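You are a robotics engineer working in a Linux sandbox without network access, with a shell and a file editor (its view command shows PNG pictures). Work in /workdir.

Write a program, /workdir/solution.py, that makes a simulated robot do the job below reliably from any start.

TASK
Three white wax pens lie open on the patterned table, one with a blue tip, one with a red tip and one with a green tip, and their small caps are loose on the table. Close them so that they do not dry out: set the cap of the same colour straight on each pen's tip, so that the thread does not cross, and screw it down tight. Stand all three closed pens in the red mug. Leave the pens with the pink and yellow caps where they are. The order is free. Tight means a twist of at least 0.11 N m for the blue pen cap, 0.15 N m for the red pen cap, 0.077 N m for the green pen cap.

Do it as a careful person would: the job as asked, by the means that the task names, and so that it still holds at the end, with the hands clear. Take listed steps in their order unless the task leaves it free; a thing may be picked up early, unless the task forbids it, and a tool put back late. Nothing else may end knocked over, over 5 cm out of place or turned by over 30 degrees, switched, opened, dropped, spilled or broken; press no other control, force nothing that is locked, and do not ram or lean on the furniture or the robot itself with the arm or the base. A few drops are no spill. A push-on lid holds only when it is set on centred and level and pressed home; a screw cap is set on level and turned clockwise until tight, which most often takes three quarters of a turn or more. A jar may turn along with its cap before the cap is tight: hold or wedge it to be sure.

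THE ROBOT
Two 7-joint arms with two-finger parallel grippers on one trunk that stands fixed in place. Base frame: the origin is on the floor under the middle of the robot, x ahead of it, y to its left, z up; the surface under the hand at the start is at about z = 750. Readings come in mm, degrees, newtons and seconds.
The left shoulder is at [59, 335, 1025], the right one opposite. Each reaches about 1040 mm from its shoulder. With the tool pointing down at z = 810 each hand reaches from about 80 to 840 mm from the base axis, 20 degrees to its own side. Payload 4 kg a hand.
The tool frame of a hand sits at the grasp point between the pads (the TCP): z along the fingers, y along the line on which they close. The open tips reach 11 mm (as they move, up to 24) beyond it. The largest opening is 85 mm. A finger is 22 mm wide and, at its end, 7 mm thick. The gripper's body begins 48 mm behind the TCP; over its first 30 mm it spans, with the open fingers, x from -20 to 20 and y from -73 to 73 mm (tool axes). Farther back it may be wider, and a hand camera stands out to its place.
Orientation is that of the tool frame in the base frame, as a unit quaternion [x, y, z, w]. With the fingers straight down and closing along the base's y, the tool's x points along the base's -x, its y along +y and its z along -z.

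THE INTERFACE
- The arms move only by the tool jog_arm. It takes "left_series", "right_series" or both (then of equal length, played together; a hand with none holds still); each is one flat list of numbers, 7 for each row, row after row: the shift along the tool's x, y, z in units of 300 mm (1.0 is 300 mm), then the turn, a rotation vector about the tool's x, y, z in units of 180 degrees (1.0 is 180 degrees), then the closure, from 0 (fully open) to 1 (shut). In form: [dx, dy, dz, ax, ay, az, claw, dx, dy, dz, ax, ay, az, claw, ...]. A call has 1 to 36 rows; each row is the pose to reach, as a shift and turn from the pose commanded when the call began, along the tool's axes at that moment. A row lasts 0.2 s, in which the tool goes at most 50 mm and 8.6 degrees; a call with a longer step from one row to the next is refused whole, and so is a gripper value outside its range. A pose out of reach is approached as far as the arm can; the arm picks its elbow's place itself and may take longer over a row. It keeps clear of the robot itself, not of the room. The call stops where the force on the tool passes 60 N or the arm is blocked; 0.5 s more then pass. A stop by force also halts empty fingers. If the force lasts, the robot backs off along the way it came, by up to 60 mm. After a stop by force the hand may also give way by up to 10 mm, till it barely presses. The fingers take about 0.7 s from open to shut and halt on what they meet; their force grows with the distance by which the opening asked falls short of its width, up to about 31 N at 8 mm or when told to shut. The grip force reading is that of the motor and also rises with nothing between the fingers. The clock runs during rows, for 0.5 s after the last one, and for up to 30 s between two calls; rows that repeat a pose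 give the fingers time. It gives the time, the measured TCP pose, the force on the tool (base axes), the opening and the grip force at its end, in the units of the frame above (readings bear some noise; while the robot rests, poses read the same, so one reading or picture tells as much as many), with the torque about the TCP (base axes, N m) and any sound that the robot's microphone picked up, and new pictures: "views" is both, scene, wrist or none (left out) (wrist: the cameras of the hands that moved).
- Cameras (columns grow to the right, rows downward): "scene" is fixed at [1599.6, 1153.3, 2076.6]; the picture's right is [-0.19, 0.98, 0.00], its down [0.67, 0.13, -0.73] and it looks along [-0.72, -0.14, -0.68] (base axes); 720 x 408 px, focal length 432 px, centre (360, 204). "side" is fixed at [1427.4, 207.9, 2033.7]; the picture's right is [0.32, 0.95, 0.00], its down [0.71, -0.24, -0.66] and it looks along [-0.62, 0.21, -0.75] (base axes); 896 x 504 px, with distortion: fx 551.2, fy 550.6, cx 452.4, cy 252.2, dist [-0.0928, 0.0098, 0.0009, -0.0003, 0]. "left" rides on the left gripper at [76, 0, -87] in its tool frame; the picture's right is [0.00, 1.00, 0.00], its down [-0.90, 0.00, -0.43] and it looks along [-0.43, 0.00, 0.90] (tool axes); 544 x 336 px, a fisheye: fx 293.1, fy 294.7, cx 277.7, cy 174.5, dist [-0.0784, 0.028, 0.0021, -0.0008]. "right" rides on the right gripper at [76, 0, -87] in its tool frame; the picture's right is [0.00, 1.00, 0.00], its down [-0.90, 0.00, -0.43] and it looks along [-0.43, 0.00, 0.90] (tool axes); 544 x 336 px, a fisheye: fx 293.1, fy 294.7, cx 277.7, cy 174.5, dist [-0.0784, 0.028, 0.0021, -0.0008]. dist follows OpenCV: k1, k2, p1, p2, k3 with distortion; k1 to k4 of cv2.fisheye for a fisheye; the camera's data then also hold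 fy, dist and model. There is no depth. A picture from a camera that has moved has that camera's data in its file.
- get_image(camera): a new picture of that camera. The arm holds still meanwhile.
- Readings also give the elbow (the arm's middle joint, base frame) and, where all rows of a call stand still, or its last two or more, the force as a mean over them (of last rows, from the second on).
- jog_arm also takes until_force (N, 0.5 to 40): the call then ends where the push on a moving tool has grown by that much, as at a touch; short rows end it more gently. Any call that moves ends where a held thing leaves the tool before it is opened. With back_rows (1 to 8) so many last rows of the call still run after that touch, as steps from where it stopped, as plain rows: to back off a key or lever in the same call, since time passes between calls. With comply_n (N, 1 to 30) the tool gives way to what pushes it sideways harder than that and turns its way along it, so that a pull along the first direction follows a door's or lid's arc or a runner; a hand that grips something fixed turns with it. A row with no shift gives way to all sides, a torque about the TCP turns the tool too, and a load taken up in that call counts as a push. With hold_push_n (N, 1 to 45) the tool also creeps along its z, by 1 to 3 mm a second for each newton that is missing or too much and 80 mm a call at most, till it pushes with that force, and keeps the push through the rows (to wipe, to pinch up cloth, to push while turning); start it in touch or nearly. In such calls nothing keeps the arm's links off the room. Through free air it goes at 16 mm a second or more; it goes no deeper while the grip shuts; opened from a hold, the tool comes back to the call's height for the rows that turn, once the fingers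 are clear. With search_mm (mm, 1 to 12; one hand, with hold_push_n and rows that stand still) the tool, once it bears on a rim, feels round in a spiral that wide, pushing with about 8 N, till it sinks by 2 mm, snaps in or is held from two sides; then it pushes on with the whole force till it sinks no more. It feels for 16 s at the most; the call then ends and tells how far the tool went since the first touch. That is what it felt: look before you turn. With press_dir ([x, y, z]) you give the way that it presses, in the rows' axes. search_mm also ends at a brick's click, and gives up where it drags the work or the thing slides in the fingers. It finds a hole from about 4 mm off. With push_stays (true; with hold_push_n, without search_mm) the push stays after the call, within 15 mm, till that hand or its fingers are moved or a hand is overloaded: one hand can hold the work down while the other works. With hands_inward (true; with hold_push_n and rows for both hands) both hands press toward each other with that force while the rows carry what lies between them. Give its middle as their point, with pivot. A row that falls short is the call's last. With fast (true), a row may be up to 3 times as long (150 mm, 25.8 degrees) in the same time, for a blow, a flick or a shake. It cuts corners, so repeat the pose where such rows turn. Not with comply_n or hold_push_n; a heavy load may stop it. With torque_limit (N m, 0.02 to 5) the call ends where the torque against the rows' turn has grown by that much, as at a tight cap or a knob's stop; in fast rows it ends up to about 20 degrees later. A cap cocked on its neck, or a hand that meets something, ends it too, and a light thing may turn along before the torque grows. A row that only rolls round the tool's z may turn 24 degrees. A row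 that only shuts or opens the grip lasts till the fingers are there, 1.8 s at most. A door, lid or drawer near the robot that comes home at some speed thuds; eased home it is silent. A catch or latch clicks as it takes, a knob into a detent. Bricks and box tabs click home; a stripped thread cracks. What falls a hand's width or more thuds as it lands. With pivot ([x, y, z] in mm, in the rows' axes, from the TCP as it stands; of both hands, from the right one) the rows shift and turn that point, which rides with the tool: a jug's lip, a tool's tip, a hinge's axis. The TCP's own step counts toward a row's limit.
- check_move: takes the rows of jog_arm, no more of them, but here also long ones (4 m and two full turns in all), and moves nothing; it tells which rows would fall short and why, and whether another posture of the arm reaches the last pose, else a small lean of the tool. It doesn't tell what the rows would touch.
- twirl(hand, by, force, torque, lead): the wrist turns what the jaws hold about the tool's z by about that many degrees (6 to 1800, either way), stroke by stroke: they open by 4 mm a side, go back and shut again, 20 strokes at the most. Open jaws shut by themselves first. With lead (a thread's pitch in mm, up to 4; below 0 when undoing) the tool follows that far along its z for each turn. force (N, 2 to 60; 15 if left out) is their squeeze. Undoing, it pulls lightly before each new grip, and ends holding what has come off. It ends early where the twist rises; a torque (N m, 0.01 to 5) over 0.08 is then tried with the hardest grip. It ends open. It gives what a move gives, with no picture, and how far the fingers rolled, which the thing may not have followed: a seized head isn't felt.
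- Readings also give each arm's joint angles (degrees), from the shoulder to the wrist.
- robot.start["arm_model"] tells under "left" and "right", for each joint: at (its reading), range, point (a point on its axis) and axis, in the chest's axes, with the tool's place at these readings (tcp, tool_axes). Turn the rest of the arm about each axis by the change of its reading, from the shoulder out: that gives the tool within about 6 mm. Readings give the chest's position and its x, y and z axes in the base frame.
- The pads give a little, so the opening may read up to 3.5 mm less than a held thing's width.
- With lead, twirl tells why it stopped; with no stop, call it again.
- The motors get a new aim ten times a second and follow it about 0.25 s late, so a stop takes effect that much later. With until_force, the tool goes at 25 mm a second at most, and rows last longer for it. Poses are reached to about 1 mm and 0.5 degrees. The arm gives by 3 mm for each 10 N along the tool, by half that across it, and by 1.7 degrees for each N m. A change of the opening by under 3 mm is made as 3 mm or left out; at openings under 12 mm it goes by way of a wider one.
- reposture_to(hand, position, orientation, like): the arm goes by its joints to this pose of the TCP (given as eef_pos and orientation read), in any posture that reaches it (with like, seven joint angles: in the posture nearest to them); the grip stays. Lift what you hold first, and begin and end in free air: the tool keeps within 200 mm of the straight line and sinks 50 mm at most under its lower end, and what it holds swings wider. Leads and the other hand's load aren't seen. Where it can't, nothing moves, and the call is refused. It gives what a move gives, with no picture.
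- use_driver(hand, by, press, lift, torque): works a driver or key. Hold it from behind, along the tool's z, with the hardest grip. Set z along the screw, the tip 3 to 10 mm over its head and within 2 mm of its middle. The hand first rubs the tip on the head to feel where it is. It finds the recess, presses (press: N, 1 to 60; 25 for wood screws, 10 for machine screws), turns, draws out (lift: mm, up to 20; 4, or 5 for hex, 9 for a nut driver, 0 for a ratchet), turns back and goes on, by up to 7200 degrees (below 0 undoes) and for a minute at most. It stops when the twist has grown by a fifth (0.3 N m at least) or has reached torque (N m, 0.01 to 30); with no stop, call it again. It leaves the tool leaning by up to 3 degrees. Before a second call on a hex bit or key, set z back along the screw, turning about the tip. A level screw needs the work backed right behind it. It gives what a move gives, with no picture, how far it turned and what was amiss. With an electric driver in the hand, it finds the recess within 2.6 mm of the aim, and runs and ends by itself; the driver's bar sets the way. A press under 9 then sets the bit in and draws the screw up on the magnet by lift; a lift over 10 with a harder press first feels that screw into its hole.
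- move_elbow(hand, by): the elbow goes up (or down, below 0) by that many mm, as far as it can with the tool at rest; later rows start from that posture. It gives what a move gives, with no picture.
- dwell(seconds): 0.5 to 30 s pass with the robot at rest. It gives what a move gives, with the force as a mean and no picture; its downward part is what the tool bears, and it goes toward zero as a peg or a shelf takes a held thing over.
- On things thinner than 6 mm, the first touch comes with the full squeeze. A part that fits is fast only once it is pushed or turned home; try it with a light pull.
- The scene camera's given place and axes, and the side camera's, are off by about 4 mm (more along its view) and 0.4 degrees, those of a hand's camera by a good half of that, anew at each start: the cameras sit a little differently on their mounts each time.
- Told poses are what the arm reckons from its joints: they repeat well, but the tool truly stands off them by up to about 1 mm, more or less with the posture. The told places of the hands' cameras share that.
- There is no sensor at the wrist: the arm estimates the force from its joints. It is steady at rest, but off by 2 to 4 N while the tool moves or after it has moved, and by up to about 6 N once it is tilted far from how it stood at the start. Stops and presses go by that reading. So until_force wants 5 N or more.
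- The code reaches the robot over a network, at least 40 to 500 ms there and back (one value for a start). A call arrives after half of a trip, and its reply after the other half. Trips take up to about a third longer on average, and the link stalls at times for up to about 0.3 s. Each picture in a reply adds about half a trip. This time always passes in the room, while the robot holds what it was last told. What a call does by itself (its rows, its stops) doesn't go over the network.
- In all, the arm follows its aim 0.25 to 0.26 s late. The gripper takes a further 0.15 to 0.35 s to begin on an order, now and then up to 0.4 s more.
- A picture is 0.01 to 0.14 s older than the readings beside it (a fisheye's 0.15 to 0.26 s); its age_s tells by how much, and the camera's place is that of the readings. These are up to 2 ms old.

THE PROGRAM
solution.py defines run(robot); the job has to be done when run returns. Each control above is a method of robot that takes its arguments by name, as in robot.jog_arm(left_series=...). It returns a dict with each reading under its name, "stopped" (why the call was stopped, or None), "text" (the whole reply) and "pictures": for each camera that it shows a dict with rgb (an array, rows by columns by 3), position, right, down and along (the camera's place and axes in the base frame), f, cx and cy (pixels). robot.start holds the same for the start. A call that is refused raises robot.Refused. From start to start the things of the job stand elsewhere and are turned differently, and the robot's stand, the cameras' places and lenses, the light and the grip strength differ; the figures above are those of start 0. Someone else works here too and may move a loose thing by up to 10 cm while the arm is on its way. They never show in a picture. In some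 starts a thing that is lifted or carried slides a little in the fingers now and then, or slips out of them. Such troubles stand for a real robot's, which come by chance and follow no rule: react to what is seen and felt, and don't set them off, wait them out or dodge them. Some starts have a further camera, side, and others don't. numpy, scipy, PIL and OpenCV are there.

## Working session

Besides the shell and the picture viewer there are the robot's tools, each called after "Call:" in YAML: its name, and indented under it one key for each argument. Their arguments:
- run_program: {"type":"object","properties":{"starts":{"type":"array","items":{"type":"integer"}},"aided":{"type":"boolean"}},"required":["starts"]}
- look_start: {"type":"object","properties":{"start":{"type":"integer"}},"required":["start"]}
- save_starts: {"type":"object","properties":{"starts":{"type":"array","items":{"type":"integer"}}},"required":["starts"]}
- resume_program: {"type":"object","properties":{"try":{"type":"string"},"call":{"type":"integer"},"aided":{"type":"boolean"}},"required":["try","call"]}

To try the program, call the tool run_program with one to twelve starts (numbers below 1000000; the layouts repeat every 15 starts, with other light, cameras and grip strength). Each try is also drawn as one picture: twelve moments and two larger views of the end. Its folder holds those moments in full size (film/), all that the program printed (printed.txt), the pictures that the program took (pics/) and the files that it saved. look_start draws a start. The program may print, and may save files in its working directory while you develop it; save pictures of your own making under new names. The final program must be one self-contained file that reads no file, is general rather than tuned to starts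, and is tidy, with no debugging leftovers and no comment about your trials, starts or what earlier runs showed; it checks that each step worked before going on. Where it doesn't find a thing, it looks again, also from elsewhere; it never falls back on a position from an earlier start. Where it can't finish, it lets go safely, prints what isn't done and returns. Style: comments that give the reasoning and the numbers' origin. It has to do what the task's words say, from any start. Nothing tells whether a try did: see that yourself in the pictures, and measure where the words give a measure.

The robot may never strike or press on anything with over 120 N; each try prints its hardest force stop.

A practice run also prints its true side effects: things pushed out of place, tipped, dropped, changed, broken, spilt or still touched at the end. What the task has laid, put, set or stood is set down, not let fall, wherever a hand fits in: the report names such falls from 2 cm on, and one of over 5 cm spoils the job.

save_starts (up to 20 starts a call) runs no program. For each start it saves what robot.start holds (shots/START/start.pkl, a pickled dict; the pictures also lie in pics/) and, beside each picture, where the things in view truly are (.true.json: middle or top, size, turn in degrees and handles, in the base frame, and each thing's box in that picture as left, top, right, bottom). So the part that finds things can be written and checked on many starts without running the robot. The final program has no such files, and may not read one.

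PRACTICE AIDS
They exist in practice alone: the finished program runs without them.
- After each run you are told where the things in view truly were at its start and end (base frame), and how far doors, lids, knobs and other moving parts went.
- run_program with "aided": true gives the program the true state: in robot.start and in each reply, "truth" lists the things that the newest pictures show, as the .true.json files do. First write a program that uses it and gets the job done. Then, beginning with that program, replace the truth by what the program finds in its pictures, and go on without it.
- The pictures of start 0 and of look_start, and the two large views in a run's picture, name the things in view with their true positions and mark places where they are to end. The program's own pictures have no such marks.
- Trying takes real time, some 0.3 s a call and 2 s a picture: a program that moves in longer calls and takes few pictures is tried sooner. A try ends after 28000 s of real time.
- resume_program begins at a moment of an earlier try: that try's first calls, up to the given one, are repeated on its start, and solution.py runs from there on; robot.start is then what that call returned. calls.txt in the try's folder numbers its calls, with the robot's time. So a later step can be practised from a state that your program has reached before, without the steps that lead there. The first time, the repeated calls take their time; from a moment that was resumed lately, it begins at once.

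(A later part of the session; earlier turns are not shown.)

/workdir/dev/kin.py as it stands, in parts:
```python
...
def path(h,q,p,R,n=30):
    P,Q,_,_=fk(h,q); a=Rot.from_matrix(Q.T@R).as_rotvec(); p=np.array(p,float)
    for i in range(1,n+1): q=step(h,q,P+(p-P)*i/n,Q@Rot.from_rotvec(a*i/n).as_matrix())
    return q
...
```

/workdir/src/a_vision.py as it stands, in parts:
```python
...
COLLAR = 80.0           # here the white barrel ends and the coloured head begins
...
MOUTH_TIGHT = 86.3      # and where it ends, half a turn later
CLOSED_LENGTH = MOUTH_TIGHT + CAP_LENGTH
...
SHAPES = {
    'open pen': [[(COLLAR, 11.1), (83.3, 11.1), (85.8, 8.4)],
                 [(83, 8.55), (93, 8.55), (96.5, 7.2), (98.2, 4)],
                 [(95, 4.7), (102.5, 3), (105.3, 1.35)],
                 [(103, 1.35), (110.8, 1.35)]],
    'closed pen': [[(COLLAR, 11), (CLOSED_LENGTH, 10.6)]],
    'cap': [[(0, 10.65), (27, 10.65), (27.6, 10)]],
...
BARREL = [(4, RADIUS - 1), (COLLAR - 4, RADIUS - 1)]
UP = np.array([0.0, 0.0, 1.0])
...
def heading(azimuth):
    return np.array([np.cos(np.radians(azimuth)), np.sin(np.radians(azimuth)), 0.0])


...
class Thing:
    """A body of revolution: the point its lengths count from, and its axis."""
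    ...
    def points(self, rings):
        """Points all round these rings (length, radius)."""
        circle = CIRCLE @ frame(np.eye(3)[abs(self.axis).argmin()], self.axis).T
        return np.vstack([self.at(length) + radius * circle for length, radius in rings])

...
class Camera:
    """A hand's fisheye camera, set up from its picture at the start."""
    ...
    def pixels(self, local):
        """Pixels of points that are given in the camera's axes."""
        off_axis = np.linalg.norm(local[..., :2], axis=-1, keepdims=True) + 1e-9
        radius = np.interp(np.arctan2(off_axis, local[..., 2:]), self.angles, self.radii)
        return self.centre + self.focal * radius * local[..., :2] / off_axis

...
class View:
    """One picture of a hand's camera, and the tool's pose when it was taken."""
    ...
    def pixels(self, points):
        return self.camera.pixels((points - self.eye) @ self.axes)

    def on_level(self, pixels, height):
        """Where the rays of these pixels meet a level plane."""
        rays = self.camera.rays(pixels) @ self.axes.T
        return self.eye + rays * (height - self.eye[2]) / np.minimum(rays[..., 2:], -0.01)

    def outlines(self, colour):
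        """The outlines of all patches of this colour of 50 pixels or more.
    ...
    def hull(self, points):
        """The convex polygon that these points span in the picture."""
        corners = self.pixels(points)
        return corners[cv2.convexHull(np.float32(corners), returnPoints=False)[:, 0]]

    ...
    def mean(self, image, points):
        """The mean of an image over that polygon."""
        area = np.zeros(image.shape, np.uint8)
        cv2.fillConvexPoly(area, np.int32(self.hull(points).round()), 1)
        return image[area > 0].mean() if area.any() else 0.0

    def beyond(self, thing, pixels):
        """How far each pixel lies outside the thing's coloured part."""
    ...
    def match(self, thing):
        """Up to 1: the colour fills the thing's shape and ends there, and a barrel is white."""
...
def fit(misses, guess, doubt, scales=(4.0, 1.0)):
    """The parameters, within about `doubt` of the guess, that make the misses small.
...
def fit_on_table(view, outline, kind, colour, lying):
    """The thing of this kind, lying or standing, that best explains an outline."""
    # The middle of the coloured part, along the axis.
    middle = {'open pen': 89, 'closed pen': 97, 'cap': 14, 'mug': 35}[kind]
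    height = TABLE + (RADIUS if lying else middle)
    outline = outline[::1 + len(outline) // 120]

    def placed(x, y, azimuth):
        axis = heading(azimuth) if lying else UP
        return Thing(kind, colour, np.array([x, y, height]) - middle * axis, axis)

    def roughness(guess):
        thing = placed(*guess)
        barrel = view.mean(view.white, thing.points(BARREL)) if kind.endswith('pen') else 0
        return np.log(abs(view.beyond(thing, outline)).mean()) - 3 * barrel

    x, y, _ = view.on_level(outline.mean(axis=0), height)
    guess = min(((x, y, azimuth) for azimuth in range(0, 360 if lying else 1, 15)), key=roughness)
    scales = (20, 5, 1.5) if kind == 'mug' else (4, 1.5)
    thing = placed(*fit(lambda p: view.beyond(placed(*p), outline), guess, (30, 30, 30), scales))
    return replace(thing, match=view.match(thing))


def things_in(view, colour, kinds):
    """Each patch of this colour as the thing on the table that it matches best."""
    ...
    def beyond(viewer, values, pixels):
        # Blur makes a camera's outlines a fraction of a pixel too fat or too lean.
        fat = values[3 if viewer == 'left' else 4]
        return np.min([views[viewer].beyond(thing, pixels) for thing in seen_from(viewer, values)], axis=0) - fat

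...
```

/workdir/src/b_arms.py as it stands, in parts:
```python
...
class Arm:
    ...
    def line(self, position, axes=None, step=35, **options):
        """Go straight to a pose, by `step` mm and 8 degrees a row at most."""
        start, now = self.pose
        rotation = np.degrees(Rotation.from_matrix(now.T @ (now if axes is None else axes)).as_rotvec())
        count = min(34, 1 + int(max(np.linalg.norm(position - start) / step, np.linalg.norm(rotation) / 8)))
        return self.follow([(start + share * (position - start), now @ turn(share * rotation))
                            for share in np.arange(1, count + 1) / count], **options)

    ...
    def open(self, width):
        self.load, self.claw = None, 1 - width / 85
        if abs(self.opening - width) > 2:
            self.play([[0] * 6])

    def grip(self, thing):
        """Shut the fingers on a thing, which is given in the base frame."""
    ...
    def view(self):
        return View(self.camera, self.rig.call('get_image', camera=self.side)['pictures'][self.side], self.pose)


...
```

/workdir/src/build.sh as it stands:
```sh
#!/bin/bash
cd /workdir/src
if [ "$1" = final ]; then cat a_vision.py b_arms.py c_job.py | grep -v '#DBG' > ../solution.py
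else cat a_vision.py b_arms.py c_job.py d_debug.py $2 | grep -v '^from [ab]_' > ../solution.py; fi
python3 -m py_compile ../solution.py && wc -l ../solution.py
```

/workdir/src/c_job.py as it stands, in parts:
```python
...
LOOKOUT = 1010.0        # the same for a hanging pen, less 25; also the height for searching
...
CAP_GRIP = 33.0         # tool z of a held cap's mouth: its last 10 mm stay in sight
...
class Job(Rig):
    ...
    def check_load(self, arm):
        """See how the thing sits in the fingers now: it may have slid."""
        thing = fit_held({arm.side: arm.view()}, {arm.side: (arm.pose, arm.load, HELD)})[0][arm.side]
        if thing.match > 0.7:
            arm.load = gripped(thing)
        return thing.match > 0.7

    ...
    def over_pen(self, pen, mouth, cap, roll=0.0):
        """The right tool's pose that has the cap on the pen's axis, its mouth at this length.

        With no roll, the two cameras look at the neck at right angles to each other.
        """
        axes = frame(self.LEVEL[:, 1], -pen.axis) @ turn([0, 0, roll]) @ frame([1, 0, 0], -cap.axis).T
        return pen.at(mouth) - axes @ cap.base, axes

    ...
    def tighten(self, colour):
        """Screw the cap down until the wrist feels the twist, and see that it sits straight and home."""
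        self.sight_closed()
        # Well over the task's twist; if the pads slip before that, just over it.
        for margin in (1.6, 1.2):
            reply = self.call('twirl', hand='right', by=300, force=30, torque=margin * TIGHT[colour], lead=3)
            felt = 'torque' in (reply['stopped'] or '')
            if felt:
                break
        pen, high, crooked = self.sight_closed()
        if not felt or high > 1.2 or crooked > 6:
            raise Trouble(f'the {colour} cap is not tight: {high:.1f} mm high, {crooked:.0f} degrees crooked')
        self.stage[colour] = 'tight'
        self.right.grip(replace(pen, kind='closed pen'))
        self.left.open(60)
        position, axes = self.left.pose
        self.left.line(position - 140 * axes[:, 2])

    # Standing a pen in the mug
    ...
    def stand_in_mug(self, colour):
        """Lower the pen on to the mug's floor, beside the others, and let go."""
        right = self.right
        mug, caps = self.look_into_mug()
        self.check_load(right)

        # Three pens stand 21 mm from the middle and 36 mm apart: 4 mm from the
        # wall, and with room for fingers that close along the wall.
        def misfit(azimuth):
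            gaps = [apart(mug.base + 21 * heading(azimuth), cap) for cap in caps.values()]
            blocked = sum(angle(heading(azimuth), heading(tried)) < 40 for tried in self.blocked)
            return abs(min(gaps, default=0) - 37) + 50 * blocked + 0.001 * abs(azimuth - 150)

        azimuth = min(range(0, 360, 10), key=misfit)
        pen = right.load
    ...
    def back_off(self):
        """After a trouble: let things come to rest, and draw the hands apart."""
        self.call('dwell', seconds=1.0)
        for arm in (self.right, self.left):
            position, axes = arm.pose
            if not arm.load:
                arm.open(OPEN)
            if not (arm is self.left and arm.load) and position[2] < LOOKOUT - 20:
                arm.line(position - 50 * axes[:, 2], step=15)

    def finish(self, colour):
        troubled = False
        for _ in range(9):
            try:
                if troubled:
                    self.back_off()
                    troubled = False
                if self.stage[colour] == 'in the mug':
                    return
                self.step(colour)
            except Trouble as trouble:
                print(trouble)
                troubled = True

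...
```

View /workdir/v/a.png

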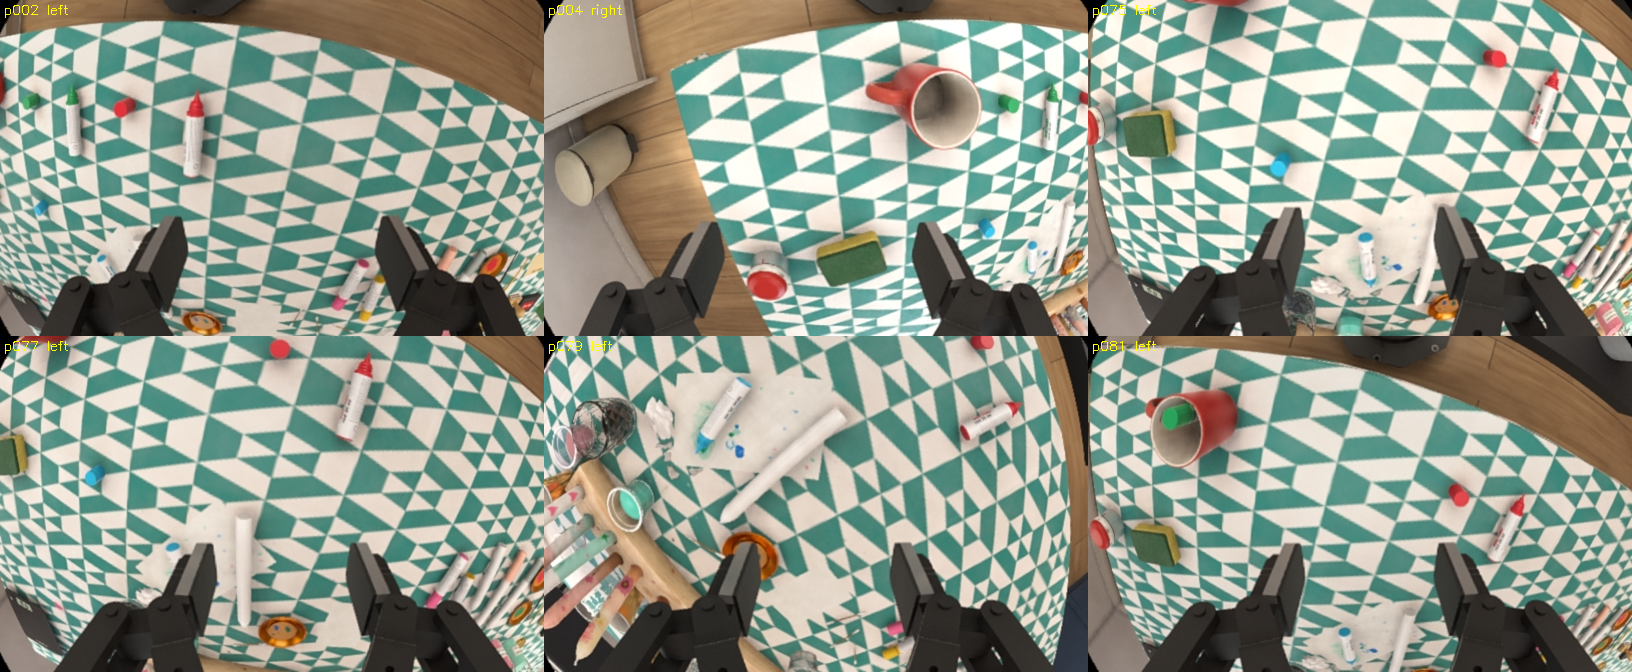

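```bash
cd /workdir && cat > dev/L.py <<'EOF'
import sys,pickle,numpy as np,cv2,glob,os
sys.path.insert(0,'/workdir/src')
from c_job import *
np.set_printoptions(precision=2,suppress=True,linewidth=200)
def pose_of(d,s): return np.array(d[s+'_eef_pos'],float),Rotation.from_quat(d[s+'_orientation']).as_matrix()
def load(f):
    d=pickle.load(open(f,'rb')); s=list(d['pictures'])[0]
    c=Camera.__new__(Camera); c.__dict__.update(d['cams'][s])
    v=View(c,d['pictures'][s],pose_of(d,s)); v.d=d; v.side=s; v.raw=np.array(d['pictures'][s]['rgb']).astype('uint8')
    return v
def draw(v,things,sc=4,box=None,extra=()):
    im=cv2.resize(v.raw[:,:,::-1],None,fx=sc,fy=sc,interpolation=cv2.INTER_CUBIC)
    for t in things:
        for rings in SHAPES[t.kind]+([[(0,11),(80,11)]] if t.kind.endswith('pen') else []):
            cv2.polylines(im,[np.int32(((v.hull(t.points(rings))+.5)*sc-.5).round())],True,(0,255,255),1)
    for o in extra:
        for p in o: cv2.circle(im,tuple(np.int32(((p+.5)*sc-.5).round()).tolist()),1,(255,0,255),-1)
    if box is not None:
        x,y,r=[int(a*sc) for a in box]; im=cv2.copyMakeBorder(im,r,r,r,r,0)[max(y,0):max(y,0)+2*r,max(x,0):max(x,0)+2*r]
    return im
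def mont(ims,cols,out='/workdir/v/a.png'):
    h=max(i.shape[0] for i in ims); w=max(i.shape[1] for i in ims)
    ims=[cv2.copyMakeBorder(i,0,h-i.shape[0],0,w-i.shape[1],0) for i in ims]
    while len(ims)%cols: ims.append(ims[0]*0)
    cv2.imwrite(out,np.vstack([np.hstack(ims[i:i+cols]) for i in range(0,len(ims),cols)]))
EOF
cat > dev/w1.py <<'EOF'
from L import *
ims=[]
for f in ['011_start0/p079','011_start0/p075','011_start7/p074','011_start7/p076','011_start7/p078','011_start7/p080']:
    v=load('/workdir/runs/'+f+'.pkl')
    ts=things_in(v,'blue',['open pen','cap'])
    print(f,[(t.kind,t.base,t.axis,round(t.match,2)) for t in ts])
    c=np.array(v.d['T']['blue wax pen']['centre']) if 'blue wax pen' in v.d['T'] else np.array([749,63,761.])
    for t in ts:
        if t.kind=='open pen': print('   white',v.mean(v.white,t.points(BARREL)))
    ims.append(draw(v,ts,5,(*v.pixels(c),50),v.outlines('blue')))
mont(ims,3)
EOF
cd dev && python3 w1.py
```

```text
011_start0/p079 [('open pen', array([720.46,  15.14, 761.  ]), array([0.71, 0.71, 0.  ]), np.float64(0.57))]
   white 0.983016983016983
011_start0/p075 [('open pen', array([665.74, 128.76, 761.  ]), array([ 0.39, -0.92,  0.  ]), np.float64(0.76)), ('cap', array([615.85, -89.13, 750.  ]), array([0., 0., 1.]), np.float64(0.98))]
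   white 1.0
011_start7/p074 [('open pen', array([731.5 ,  82.77, 761.  ]), array([ 0.23, -0.97,  0.  ]), np.float64(0.82)), ('cap', array([ 666.75, -140.44,  750.  ]), array([0., 0., 1.]), np.float64(0.99))]
   white 1.0
011_start7/p076 [('open pen', array([775.73,  78.86, 761.  ]), array([-0.27, -0.96,  0.  ]), np.float64(0.66)), ('cap', array([ 667.52, -141.63,  750.  ]), array([0., 0., 1.]), np.float64(1.0))]
   white 0.9916666666666667
011_start7/p078 [('open pen', array([748.22,  -5.19, 761.  ]), array([0.94, 0.34, 0.  ]), np.float64(0.96))]
   white 0.9531590413943355
011_start7/p080 [('open pen', array([764.59, -21.57, 761.  ]), array([0.43, 0.9 , 0.  ]), np.float64(0.55)), ('open pen', array([747.01,  -4.86, 761.  ]), array([0.94, 0.34, 0.  ]), np.float64(0.97))]
   white 0.9388560157790927
   white 1.0
```

View /workdir/v/a.png

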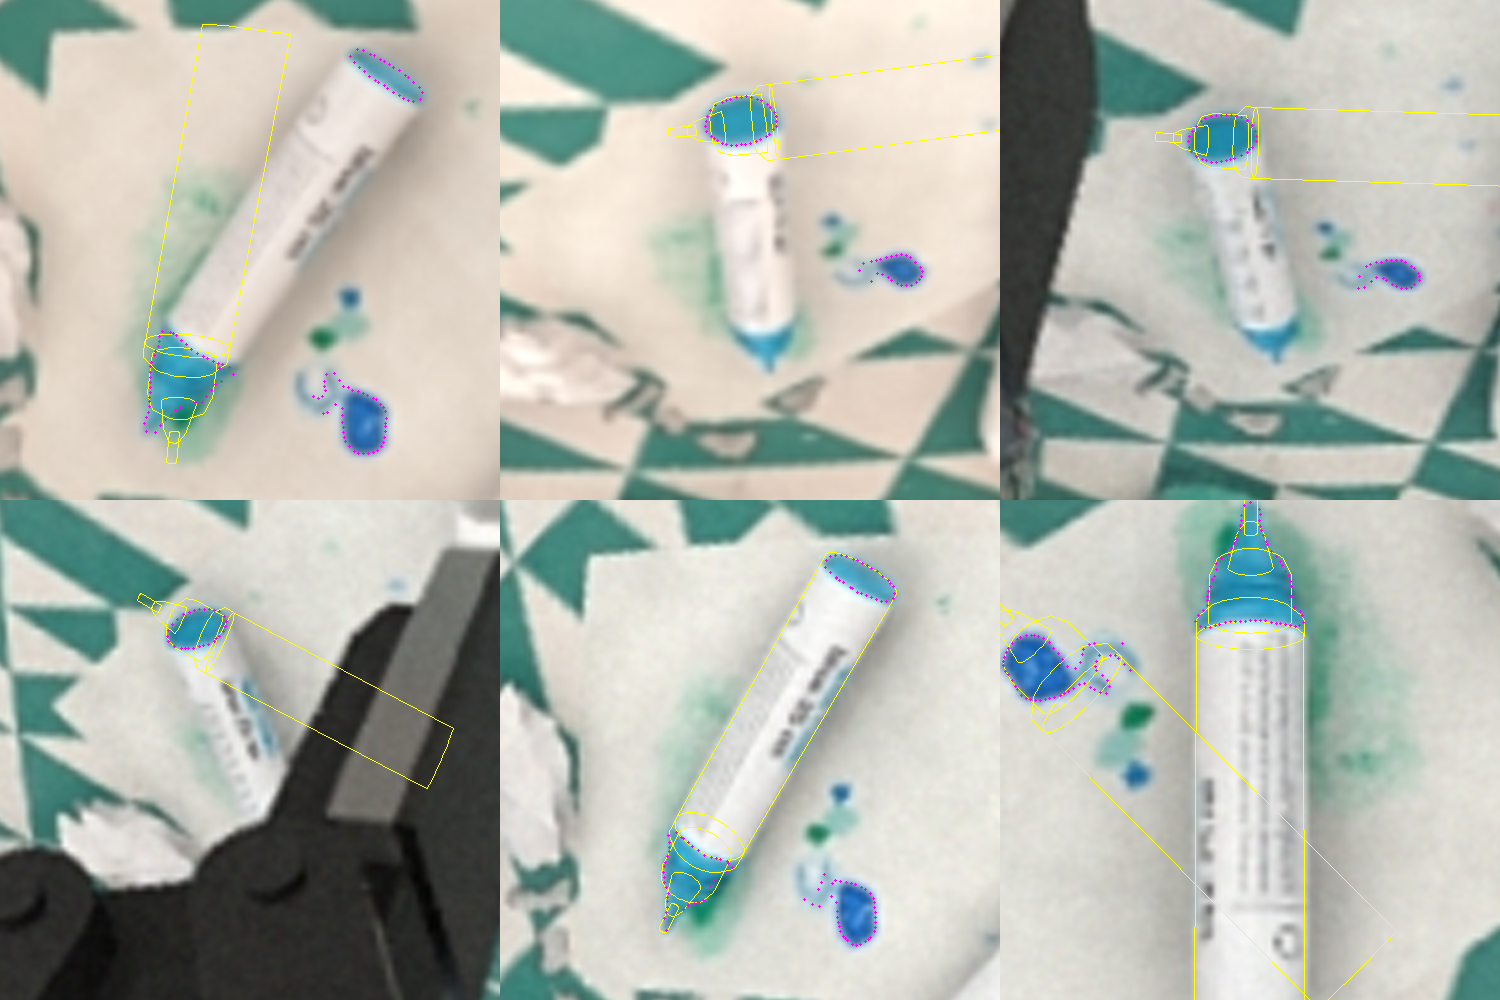

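```bash
cd /workdir/dev && cat > w2.py <<'EOF'
from L import *
v=load('/workdir/runs/011_start0/p079.pkl')
for o in v.outlines('blue'):
    print(len(o),o.mean(0))
o=max(v.outlines('blue'),key=lambda o:-o[:,0].min())
x,y,_=v.on_level(o.mean(0),761)
def placed(x,y,a): return Thing('open pen','blue',np.array([x,y,761])-89*heading(a),heading(a))
for a in range(0,360,15):
    t=placed(x,y,a); p=fit(lambda p:v.beyond(placed(*p),o),(x,y,a),(30,30,30),(4,1.5))
    print(a,abs(v.beyond(t,o)).mean().round(2),round(v.mean(v.white,t.points(BARREL)),2),p,abs(v.beyond(placed(*p),o)).mean().round(2),round(v.match(placed(*p)),2))
EOF
python3 w2.py
```

```text
67 [516.06 294.69]
44 [193.18 113.44]
49 [157.82 106.32]
29 [199.85  45.71]
0 1.4 0.96 [785.9   76.12  -1.2 ] 1.37 0.44
15 1.35 0.98 [780.59  76.09  19.46] 0.34 0.96
30 1.19 0.99 [780.57  76.13  20.33] 0.33 0.97
45 1.17 0.98 [783.44  78.02  44.96] 1.05 0.57
60 1.36 0.99 [783.28  77.89  45.5 ] 1.05 0.57
75 1.46 0.99 [783.23  77.77  47.3 ] 1.07 0.58
90 1.48 0.98 [783.84  76.41  86.2 ] 1.45 0.56
105 1.62 0.95 [783.92  76.41  86.4 ] 1.45 0.57
120 1.73 0.99 [782.06  81.3  132.27] 1.21 0.61
135 1.8 0.95 [782.02  81.29 132.77] 1.21 0.61
150 1.72 0.93 [782.    81.28 133.03] 1.2 0.61
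165 1.8 0.79 [782.79  75.89 163.64] 1.64 0.54
180 1.76 0.76 [784.84  75.73 167.2 ] 1.68 0.47
195 1.64 0.73 [783.68  77.24 201.03] 1.56 0.33
210 1.65 0.66 [783.85  77.48 204.79] 1.56 0.3
225 1.67 0.83 [784.93  79.76 247.56] 1.08 0.56
240 1.53 0.91 [784.77  75.24 270.46] 0.91 0.59
255 1.27 0.82 [784.86  75.22 270.85] 0.92 0.59
270 1.21 0.8 [784.93  75.18 271.35] 0.92 0.59
285 1.19 0.93 [785.25  75.12 274.24] 0.94 0.57
300 1.4 0.92 [785.29  75.13 275.02] 0.95 0.55
315 1.53 0.84 [785.16  75.4  279.11] 0.98 0.55
330 1.57 0.88 [782.53  76.82 335.43] 1.54 0.62
345 1.53 0.93 [784.59  76.08 347.42] 1.45 0.49
```

```bash
cd /workdir/src && python3 - <<'EOF'
import re
s=open('a_vision.py').read()
s=s.replace("""    guess = min(((x, y, azimuth) for azimuth in range(0, 360 if lying else 1, 15)), key=roughness)
    scales = (20, 5, 1.5) if kind == 'mug' else (4, 1.5)
    thing = placed(*fit(lambda p: view.beyond(placed(*p), outline), guess, (30, 30, 30), scales))
    return replace(thing, match=view.match(thing))
""","""    guesses = sorted(((x, y, azimuth) for azimuth in range(0, 360 if lying else 1, 15)), key=roughness)
    scales = (20, 5, 1.5) if kind == 'mug' else (4, 1.5)
    things = [placed(*fit(lambda values: view.beyond(placed(*values), outline), guess, (30, 30, 30), scales))
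              for guess in guesses[:4]]
    return max((replace(thing, match=view.match(thing)) for thing in things), key=lambda thing: thing.match)
""")
s=s.replace("""    'closed pen': [[(COLLAR, 11), (CLOSED_LENGTH, 10.6)]],""","""    'closed pen': [[(COLLAR, 11.1), (83.3, 11.1)],
                   [(83, 10.65), (MOUTH_TIGHT + 27, 10.65), (MOUTH_TIGHT + 27.6, 10)]],""")
open('a_vision.py','w').write(s)
s=open('c_job.py').read()
s=s.replace("""        self.right.grip(replace(pen, kind='closed pen'))
""","""        # Across the left fingers, which thus set the pen straight between the right ones.
        self.right.line(*self.over_pen(pen, MOUTH_TIGHT, Thing('cap', colour, np.array([0, 0, CAP_GRIP]), -UP)))
        self.right.grip(replace(pen, kind='closed pen'))
""")
s=s.replace("""        self.left.line(position - 140 * axes[:, 2])
""","""        self.left.view(); self.right.view()  #DBG
        self.left.line(position - 140 * axes[:, 2])
""")
s=s.replace("""        self.check_load(right)

        # Three""","""
        # Three""")
s=s.replace("range(9):","range(14):")
s=s.replace("""            if not (arm is self.left and arm.load) and position[2] < LOOKOUT - 20:""","""            if not (arm is self.left and (arm.load or axes[2, 2] > -0.3)) and position[2] < LOOKOUT - 20:""")
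open('c_job.py','w').write(s)
EOF
./build.sh
```

```text
1132 ../solution.py
```

Call:
run_program:
  starts: [1,2,3,4,5,6,8,9,10,11,12,13]
  aided: true

```text
start 1: the program ran to its end; ended at 555 s after 255 calls; force stops 0; side effects: pen green/cap was dropped, not set down; picture: runs/012_start1/film.png
truly, at the start (base frame, mm): blue wax pen middle [749.0, 113.0, 761.0], turned 110.0 degrees; mug top [386.0, -154.0, 757.0], turned 125.0 degrees; drying block middle [-174.0, 2096.0, 823.0], turned -70.0 degrees; red wax pen middle [435.0, 280.0, 761.0], turned -90.0 degrees; green wax pen middle [435.0, 80.0, 761.0], turned -90.0 degrees; mug middle [376.0, -139.0, 797.0], turned 125.0 degrees; green pen cap middle [410.0, -20.0, 764.0], turned -90.0 degrees; red pen cap middle [410.0, 180.0, 764.0], turned -90.0 degrees; blue pen cap middle [615.0, -40.0, 764.0], turned -90.0 degrees; sponge middle [620.0, -270.0, 766.0]; plain candle middle [729.0, 208.0, 761.0], turned 101.0 degrees; stained paper towel middle [728.0, 137.0, 750.0], its own corners [[846.0, 125.0, 750.0], [688.0, 248.0, 750.0], [611.0, 149.0, 750.0], [769.0, 26.0, 750.0]], 100% lying open; dial middle [620.0, -400.0, 798.0], turned to 0.0 degrees (shut 0.0, open 355.0); kitchen timer middle [620.0, -400.0, 767.0], turned -90.0 degrees
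truly, at the end (base frame, mm): blue wax pen middle [407.0, -149.0, 812.0], turned -144.0 degrees; mug top [386.0, -154.0, 757.0], turned 125.0 degrees; drying block middle [-174.0, 2096.0, 823.0], turned -70.0 degrees; red wax pen middle [389.0, -177.0, 812.0], turned -75.0 degrees; green wax pen middle [369.0, -144.0, 812.0], turned 136.0 degrees; green pen cap middle [369.0, -144.0, 857.0], turned -102.0 degrees; blue pen cap middle [407.0, -149.0, 857.0], turned -54.0 degrees; red pen cap middle [389.0, -177.0, 857.0], turned 167.0 degrees; mug middle [376.0, -139.0, 797.0], turned 125.0 degrees; sponge middle [620.0, -270.0, 766.0]; pink wax pen middle [660.0, 550.0, 761.0], turned 84.0 degrees; plain candle middle [729.0, 208.0, 761.0], turned 101.0 degrees
truly, parts that move: dial turns from 0 (shut) to 355 (open) degrees: 0 at the start, 0 to 0 on the way, 0 at the end
9] op 21.6 22.1 F [-2.5 -3.   0.8] [ 23  46 -44  64  32  83 112]
  [238] 521.2 jog_arm l [480.   59.9 881.3] op 59.9 22.1 F [-0.3  0.6 -0.9] [-39  88 -57 100 -35  46 140]
  [239] picture left
  [240] picture right
  [241] 524.1 jog_arm l [492.4 199.3 881.3] op 59.9 22.1 F [-0.3 -0.4 -0.8] [-50  84 -51  91 -27  66 133]
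== stand_in_mug ['red'] {} cpu 34 real 1130
  [242] 525.6 jog_arm r [ 478.9   46.5 1010.3] op 59.9 22.1 F [-2.5 -0.7 -0.6] [ 24  45 -44  57  31  90 114]
  [243] 527.2 jog_arm l [491.9 198.7 944.9] op 59.9 22.1 F [-0.3  0.4 -1.1] [-52  77 -54  95 -31  66 130]
  [244] 531.1 reposture_to l [ 390.   329.8 1010.3] op 59.9 22.1 F [ 0.8 -0.8  0.1] [-49  12 -57 106  11  68 158] like [-49  12 -58 106  11  68 158]
  [245] 533.3 reposture_to r [ 386.2  -19.2 1010.4] op 59.9 22.1 F [-0.8 -1.   0.4] [ 26  24 -26  86  11  73 117] like [ 26  23 -25  86  10  73 117]
  [246] picture right
      see red mug [ 386.8 -155.2  845. ] axis [0.0, 0.0, 1.0] m 0.91 ERR [ 0.8 -1.2 88. ] yaw 125.0 tilt None
   in mug [ 386.8 -155.2  750. ] {'green': array([-17. ,  10.5, 105. ]), 'blue': array([ 17.5,   9.6, 105. ])}
  [247] 537.3 jog_arm r [ 387.  -168.4 1010.8] op 59.9 22.1 F [-0.9  0.2 -0.5] [ 18  11 -10 102   2  68  62]
  [248] 541.0 jog_arm r [ 386.9 -169.4  950.4] op 59.9 22.1 F [ 0.2 -0.5 -0.7] [ 18  15 -10 109   3  57  61]
  [249] 545.1 jog_arm r [ 386.9 -176.5  878.9] op 59.9 22.1 F [-1.2  1.   0.8] [ 18  21  -9 117   5  43  60] stopped in row 16 (right hand): the force on the tool changed by as much as was asked; the commanded pose now lies on the row's line, as far along as the tool got
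  [250] picture right
   foot [ 387.6 -175.9  758.9] True teal 0.0
  [251] 547.2 jog_arm r [ 387.  -176.3  879. ] op 59.9 31.9 F [-1.1  0.8  0.3] [ 18  21  -9 117   5  43  60]
  [252] 549.1 jog_arm r [ 387.1 -176.5  908.6] op 59.9 31.9 F [-1.9  1.2 -0.2] [ 17  18 -10 114   4  48  61]
  [253] 551.0 jog_arm r [ 386.8 -176.4 1010.2] op 59.9 31.9 F [-2.9 -1.2 -2.3] [ 16  10 -11 103   2  67  63]
  [254] 554.7 reposture_to r [ 386.9  -19.6 1009.8] op 59.9 31.9 F [-1.3 -0.1  1.6] [ 25  24 -27  86  11  73 117] like [ 26  23 -25  86  10  73 117]
  [255] picture right
      see red mug [ 386.9 -155.2  845. ] axis [0.0, 0.0, 1.0] m 0.82 ERR [ 0.9 -1.2 88. ] yaw 125.0 tilt None
   in mug [ 386.9 -155.2  750. ] {'green': array([-17.7,  10.6, 105. ]), 'blue': array([ 17.2,   9. , 105. ]), 'red': array([ -0.1, -15.9, 105. ])}
{'green': 'in the mug', 'blue': 'in the mug', 'red': 'in the mug'}

start 2: the program ran to its end; ended at 567 s after 294 calls; force stops 0; side effects: pen red/cap is still touched; picture: runs/012_start2/film.png
truly, at the start (base frame, mm): blue wax pen middle [749.0, 13.0, 761.0], turned 110.0 degrees; mug top [556.0, -224.0, 757.0], turned -16.0 degrees; drying block middle [-115.0, 2008.0, 823.0], turned -16.0 degrees; red wax pen middle [435.0, 180.0, 761.0], turned -90.0 degrees; green wax pen middle [435.0, -20.0, 761.0], turned -90.0 degrees; mug middle [573.0, -229.0, 797.0], turned -16.0 degrees; sponge middle [620.0, -370.0, 766.0]; blue pen cap middle [615.0, -140.0, 764.0], turned -90.0 degrees; dial middle [620.0, -500.0, 798.0], turned to 0.0 degrees (shut 0.0, open 355.0); kitchen timer middle [620.0, -500.0, 767.0], turned -90.0 degrees; red pen cap middle [410.0, 80.0, 764.0], turned -90.0 degrees; green pen cap middle [410.0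, -120.0, 764.0], turned -90.0 degrees; plain candle middle [729.0, 108.0, 761.0], turned 101.0 degrees; stained paper towel middle [728.0, 37.0, 750.0], its own corners [[846.0, 25.0, 750.0], [688.0, 148.0, 750.0], [611.0, 49.0, 750.0], [769.0, -74.0, 750.0]], 100% lying open; pink wax pen middle [660.0, 450.0, 761.0], turned 84.0 degrees; pink pen cap middle [705.0, 446.0, 761.0], turned 84.0 degrees
truly, at the end (base frame, mm): blue wax pen middle [560.0, -246.0, 812.0], turned -75.0 degrees; mug top [556.0, -224.0, 757.0], turned -16.0 degrees; drying block middle [-115.0, 2008.0, 823.0], turned -16.0 degrees; red wax pen middle [556.0, -90.0, 946.0], turned 6.0 degrees; green wax pen middle [539.0, -213.0, 812.0], turned -16.0 degrees; red pen cap middle [556.0, -90.0, 991.0], turned 170.0 degrees; green pen cap middle [539.0, -213.0, 858.0], turned 76.0 degrees; blue pen cap middle [560.0, -246.0, 858.0], turned 91.0 degrees; mug middle [573.0, -229.0, 797.0], turned -16.0 degrees; stained paper towel middle [728.0, 37.0, 750.0], its own corners [[846.0, 25.0, 750.0], [688.0, 148.0, 750.0], [611.0, 49.0, 750.0], [769.0, -74.0, 750.0]], 100% lying open; plain candle middle [729.0, 108.0, 761.0], turned 101.0 degrees; crumpled tissue middle [823.0, -40.0, 757.0]; sponge middle [620.0, -370.0, 766.0]; pink wax pen middle [660.0, 450.0, 761.0], turned 84.0 degrees; smoked tumbler middle [880.0, -84.0, 791.0], turned -82.0 degrees; napkin scrap middle [842.0, -9.0, 750.0], its own corners [[828.0, -4.0, 750.0], [848.0, -22.0, 750.0], [856.0, -13.0, 750.0], [836.0, 5.0, 750.0]], 100% lying open
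truly, parts that move: dial turns from 0 (shut) to 355 (open) degrees: 0 at the start, 0 to 0 on the way, 0 at the end
.   895. ] op 40.3 22.0 F [0.7 2.  2.8] [14 37  2 83 -1 60 38] stopped in row 14 (right hand): the force on the tool changed by as much as was asked; the commanded pose now lies on the row's line, as far along as the tool got
  [280] picture right
   foot [ 570.2 -211.4  776.1] True teal 0.0
the red pen met something on its way into the mug
== back_off [] {} cpu 38 real 1195
  [281] 530.4 dwell r [ 568.4 -211.8  894.9] op 40.3 22.0 F [0.3 2.3 4. ] [14 37  2 84 -1 60 38]
  [282] 532.2 jog_arm r [ 568.5 -211.5  944.7] op 40.3 22.0 F [ 0.5  0.3 -0.4] [14 34  1 79 -1 68 37]
== stand_in_mug ['red'] {} cpu 38 real 1202
  [283] 533.6 jog_arm r [ 568.6 -211.2 1009.4] op 40.3 22.0 F [ 0.1  0.7 -0.5] [14 31  1 72  0 78 37]
  [284] 539.3 reposture_to r [ 555.9  -90.8 1010.1] op 40.3 22.0 F [0.3 0.9 0. ] [ 13  37 -26  64  16  82 134] like [ 13  37 -25  64  15  82 134]
  [285] picture right
      see red mug [ 556.7 -225.2  845. ] axis [0.0, 0.0, 1.0] m 0.90 ERR [ 0.7 -1.2 88. ] yaw -16.0 tilt None
   in mug [ 556.7 -225.2  750. ] {'green': array([-18.1,  11.4, 105. ]), 'blue': array([  1.1, -14.2, 105. ])}
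  [286] 545.1 jog_arm r [ 570.7 -223.1 1009.6] op 40.3 22.0 F [ 0.7  2.3 -0.4] [18 31 11 72 -6 78  3]
  [287] 548.7 jog_arm r [ 569.7 -222.9  949. ] op 40.3 22.0 F [0.6 1.3 0.9] [18 33 11 79 -6 69  3]
  [288] 552.0 jog_arm r [ 575.3 -221.5  895.2] op 40.3 22.0 F [0.1 1.4 2.7] [18 37 10 83 -7 61  4] stopped in row 14 (right hand): the force on the tool changed by as much as was asked; the commanded pose now lies on the row's line, as far along as the tool got
  [289] picture right
   foot [ 576.2 -221.3  776.3] True teal 0.0
the red pen met something on its way into the mug
  [290] 553.6 jog_arm l [490.9 198.3 945.2] op 40.3 22.0 F [0.4 1.2 2.7] [-54  80 -59  95 -26  64 125]
  [291] 557.5 reposture_to l [ 389.5  329.7 1010.3] op 40.3 22.0 F [ 0.3 -1.   0.5] [-50  12 -58 106  11  68 158] like [-49  12 -58 106  11  68 158]
  [292] 559.3 jog_arm r [ 574.2 -221.9 1009.7] op 40.3 22.0 F [ 1.1  1.7 -0.5] [18 31 10 71 -6 78  2]
  [293] 566.8 reposture_to r [ 556.8  -90.1 1010.2] op 40.3 22.0 F [ 1.2  0.2 -0.1] [ 12  38 -27  63  16  82 134] like [ 13  37 -25  63  15  82 134]
  [294] picture right
      see red mug [ 557.2 -225.2  845. ] axis [0.0, 0.0, 1.0] m 0.89 ERR [ 1.2 -1.2 88. ] yaw -16.0 tilt None
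   in mug [ 557.2 -225.2  750. ] {'green': array([-18.2,  11.4, 105. ]), 'blue': array([  0.8, -14.2, 105. ])}
{'green': 'in the mug', 'blue': 'in the mug', 'red': 'tight'}

start 3: the program ran to its end; ended at 435 s after 217 calls; force stops 0; side effects: none; picture: runs/012_start3/film.png
truly, at the start (base frame, mm): blue wax pen middle [799.0, 63.0, 761.0], turned 110.0 degrees; mug top [521.0, -390.0, 757.0], turned 155.0 degrees; drying block middle [67.0, 2051.0, 823.0], turned 33.0 degrees; red wax pen middle [485.0, 230.0, 761.0], turned -90.0 degrees; green wax pen middle [485.0, 30.0, 761.0], turned -90.0 degrees; red pen cap middle [460.0, 130.0, 764.0], turned -90.0 degrees; mug middle [505.0, -382.0, 797.0], turned 155.0 degrees; green pen cap middle [460.0, -70.0, 764.0], turned -90.0 degrees; sponge middle [670.0, -320.0, 766.0]; blue pen cap middle [665.0, -90.0, 764.0], turned -90.0 degrees; dial middle [670.0, -450.0, 798.0], turned to 0.0 degrees (shut 0.0, open 355.0); plain candle middle [779.0, 158.0, 761.0], turned 101.0 degrees; kitchen timer middle [670.0, -450.0, 767.0], turned -90.0 degrees; stained paper towel middle [778.0, 87.0, 750.0], its own corners [[896.0, 75.0, 750.0], [738.0, 198.0, 750.0], [661.0, 99.0, 750.0], [819.0, -24.0, 750.0]], 100% lying open; pink wax pen middle [710.0, 500.0, 761.0], turned 84.0 degrees; pink pen cap middle [755.0, 496.0, 761.0], turned 84.0 degrees
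truly, at the end (base frame, mm): blue wax pen middle [540.0, -386.0, 812.0], turned -145.0 degrees; mug top [521.0, -390.0, 757.0], turned 155.0 degrees; drying block middle [67.0, 2051.0, 823.0], turned 33.0 degrees; red wax pen middle [519.0, -412.0, 812.0], turned -85.0 degrees; green wax pen middle [503.0, -379.0, 812.0], turned -15.0 degrees; green pen cap middle [503.0, -379.0, 858.0], turned 76.0 degrees; blue pen cap middle [540.0, -386.0, 858.0], turned -37.0 degrees; red pen cap middle [519.0, -412.0, 857.0], turned 155.0 degrees; mug middle [505.0, -382.0, 797.0], turned 155.0 degrees; sponge middle [670.0, -320.0, 766.0]; dial middle [670.0, -450.0, 798.0], turned to 0.0 degrees (shut 0.0, open 355.0); kitchen timer middle [670.0, -450.0, 767.0], turned -90.0 degrees; pink wax pen middle [710.0, 500.0, 761.0], turned 84.0 degrees
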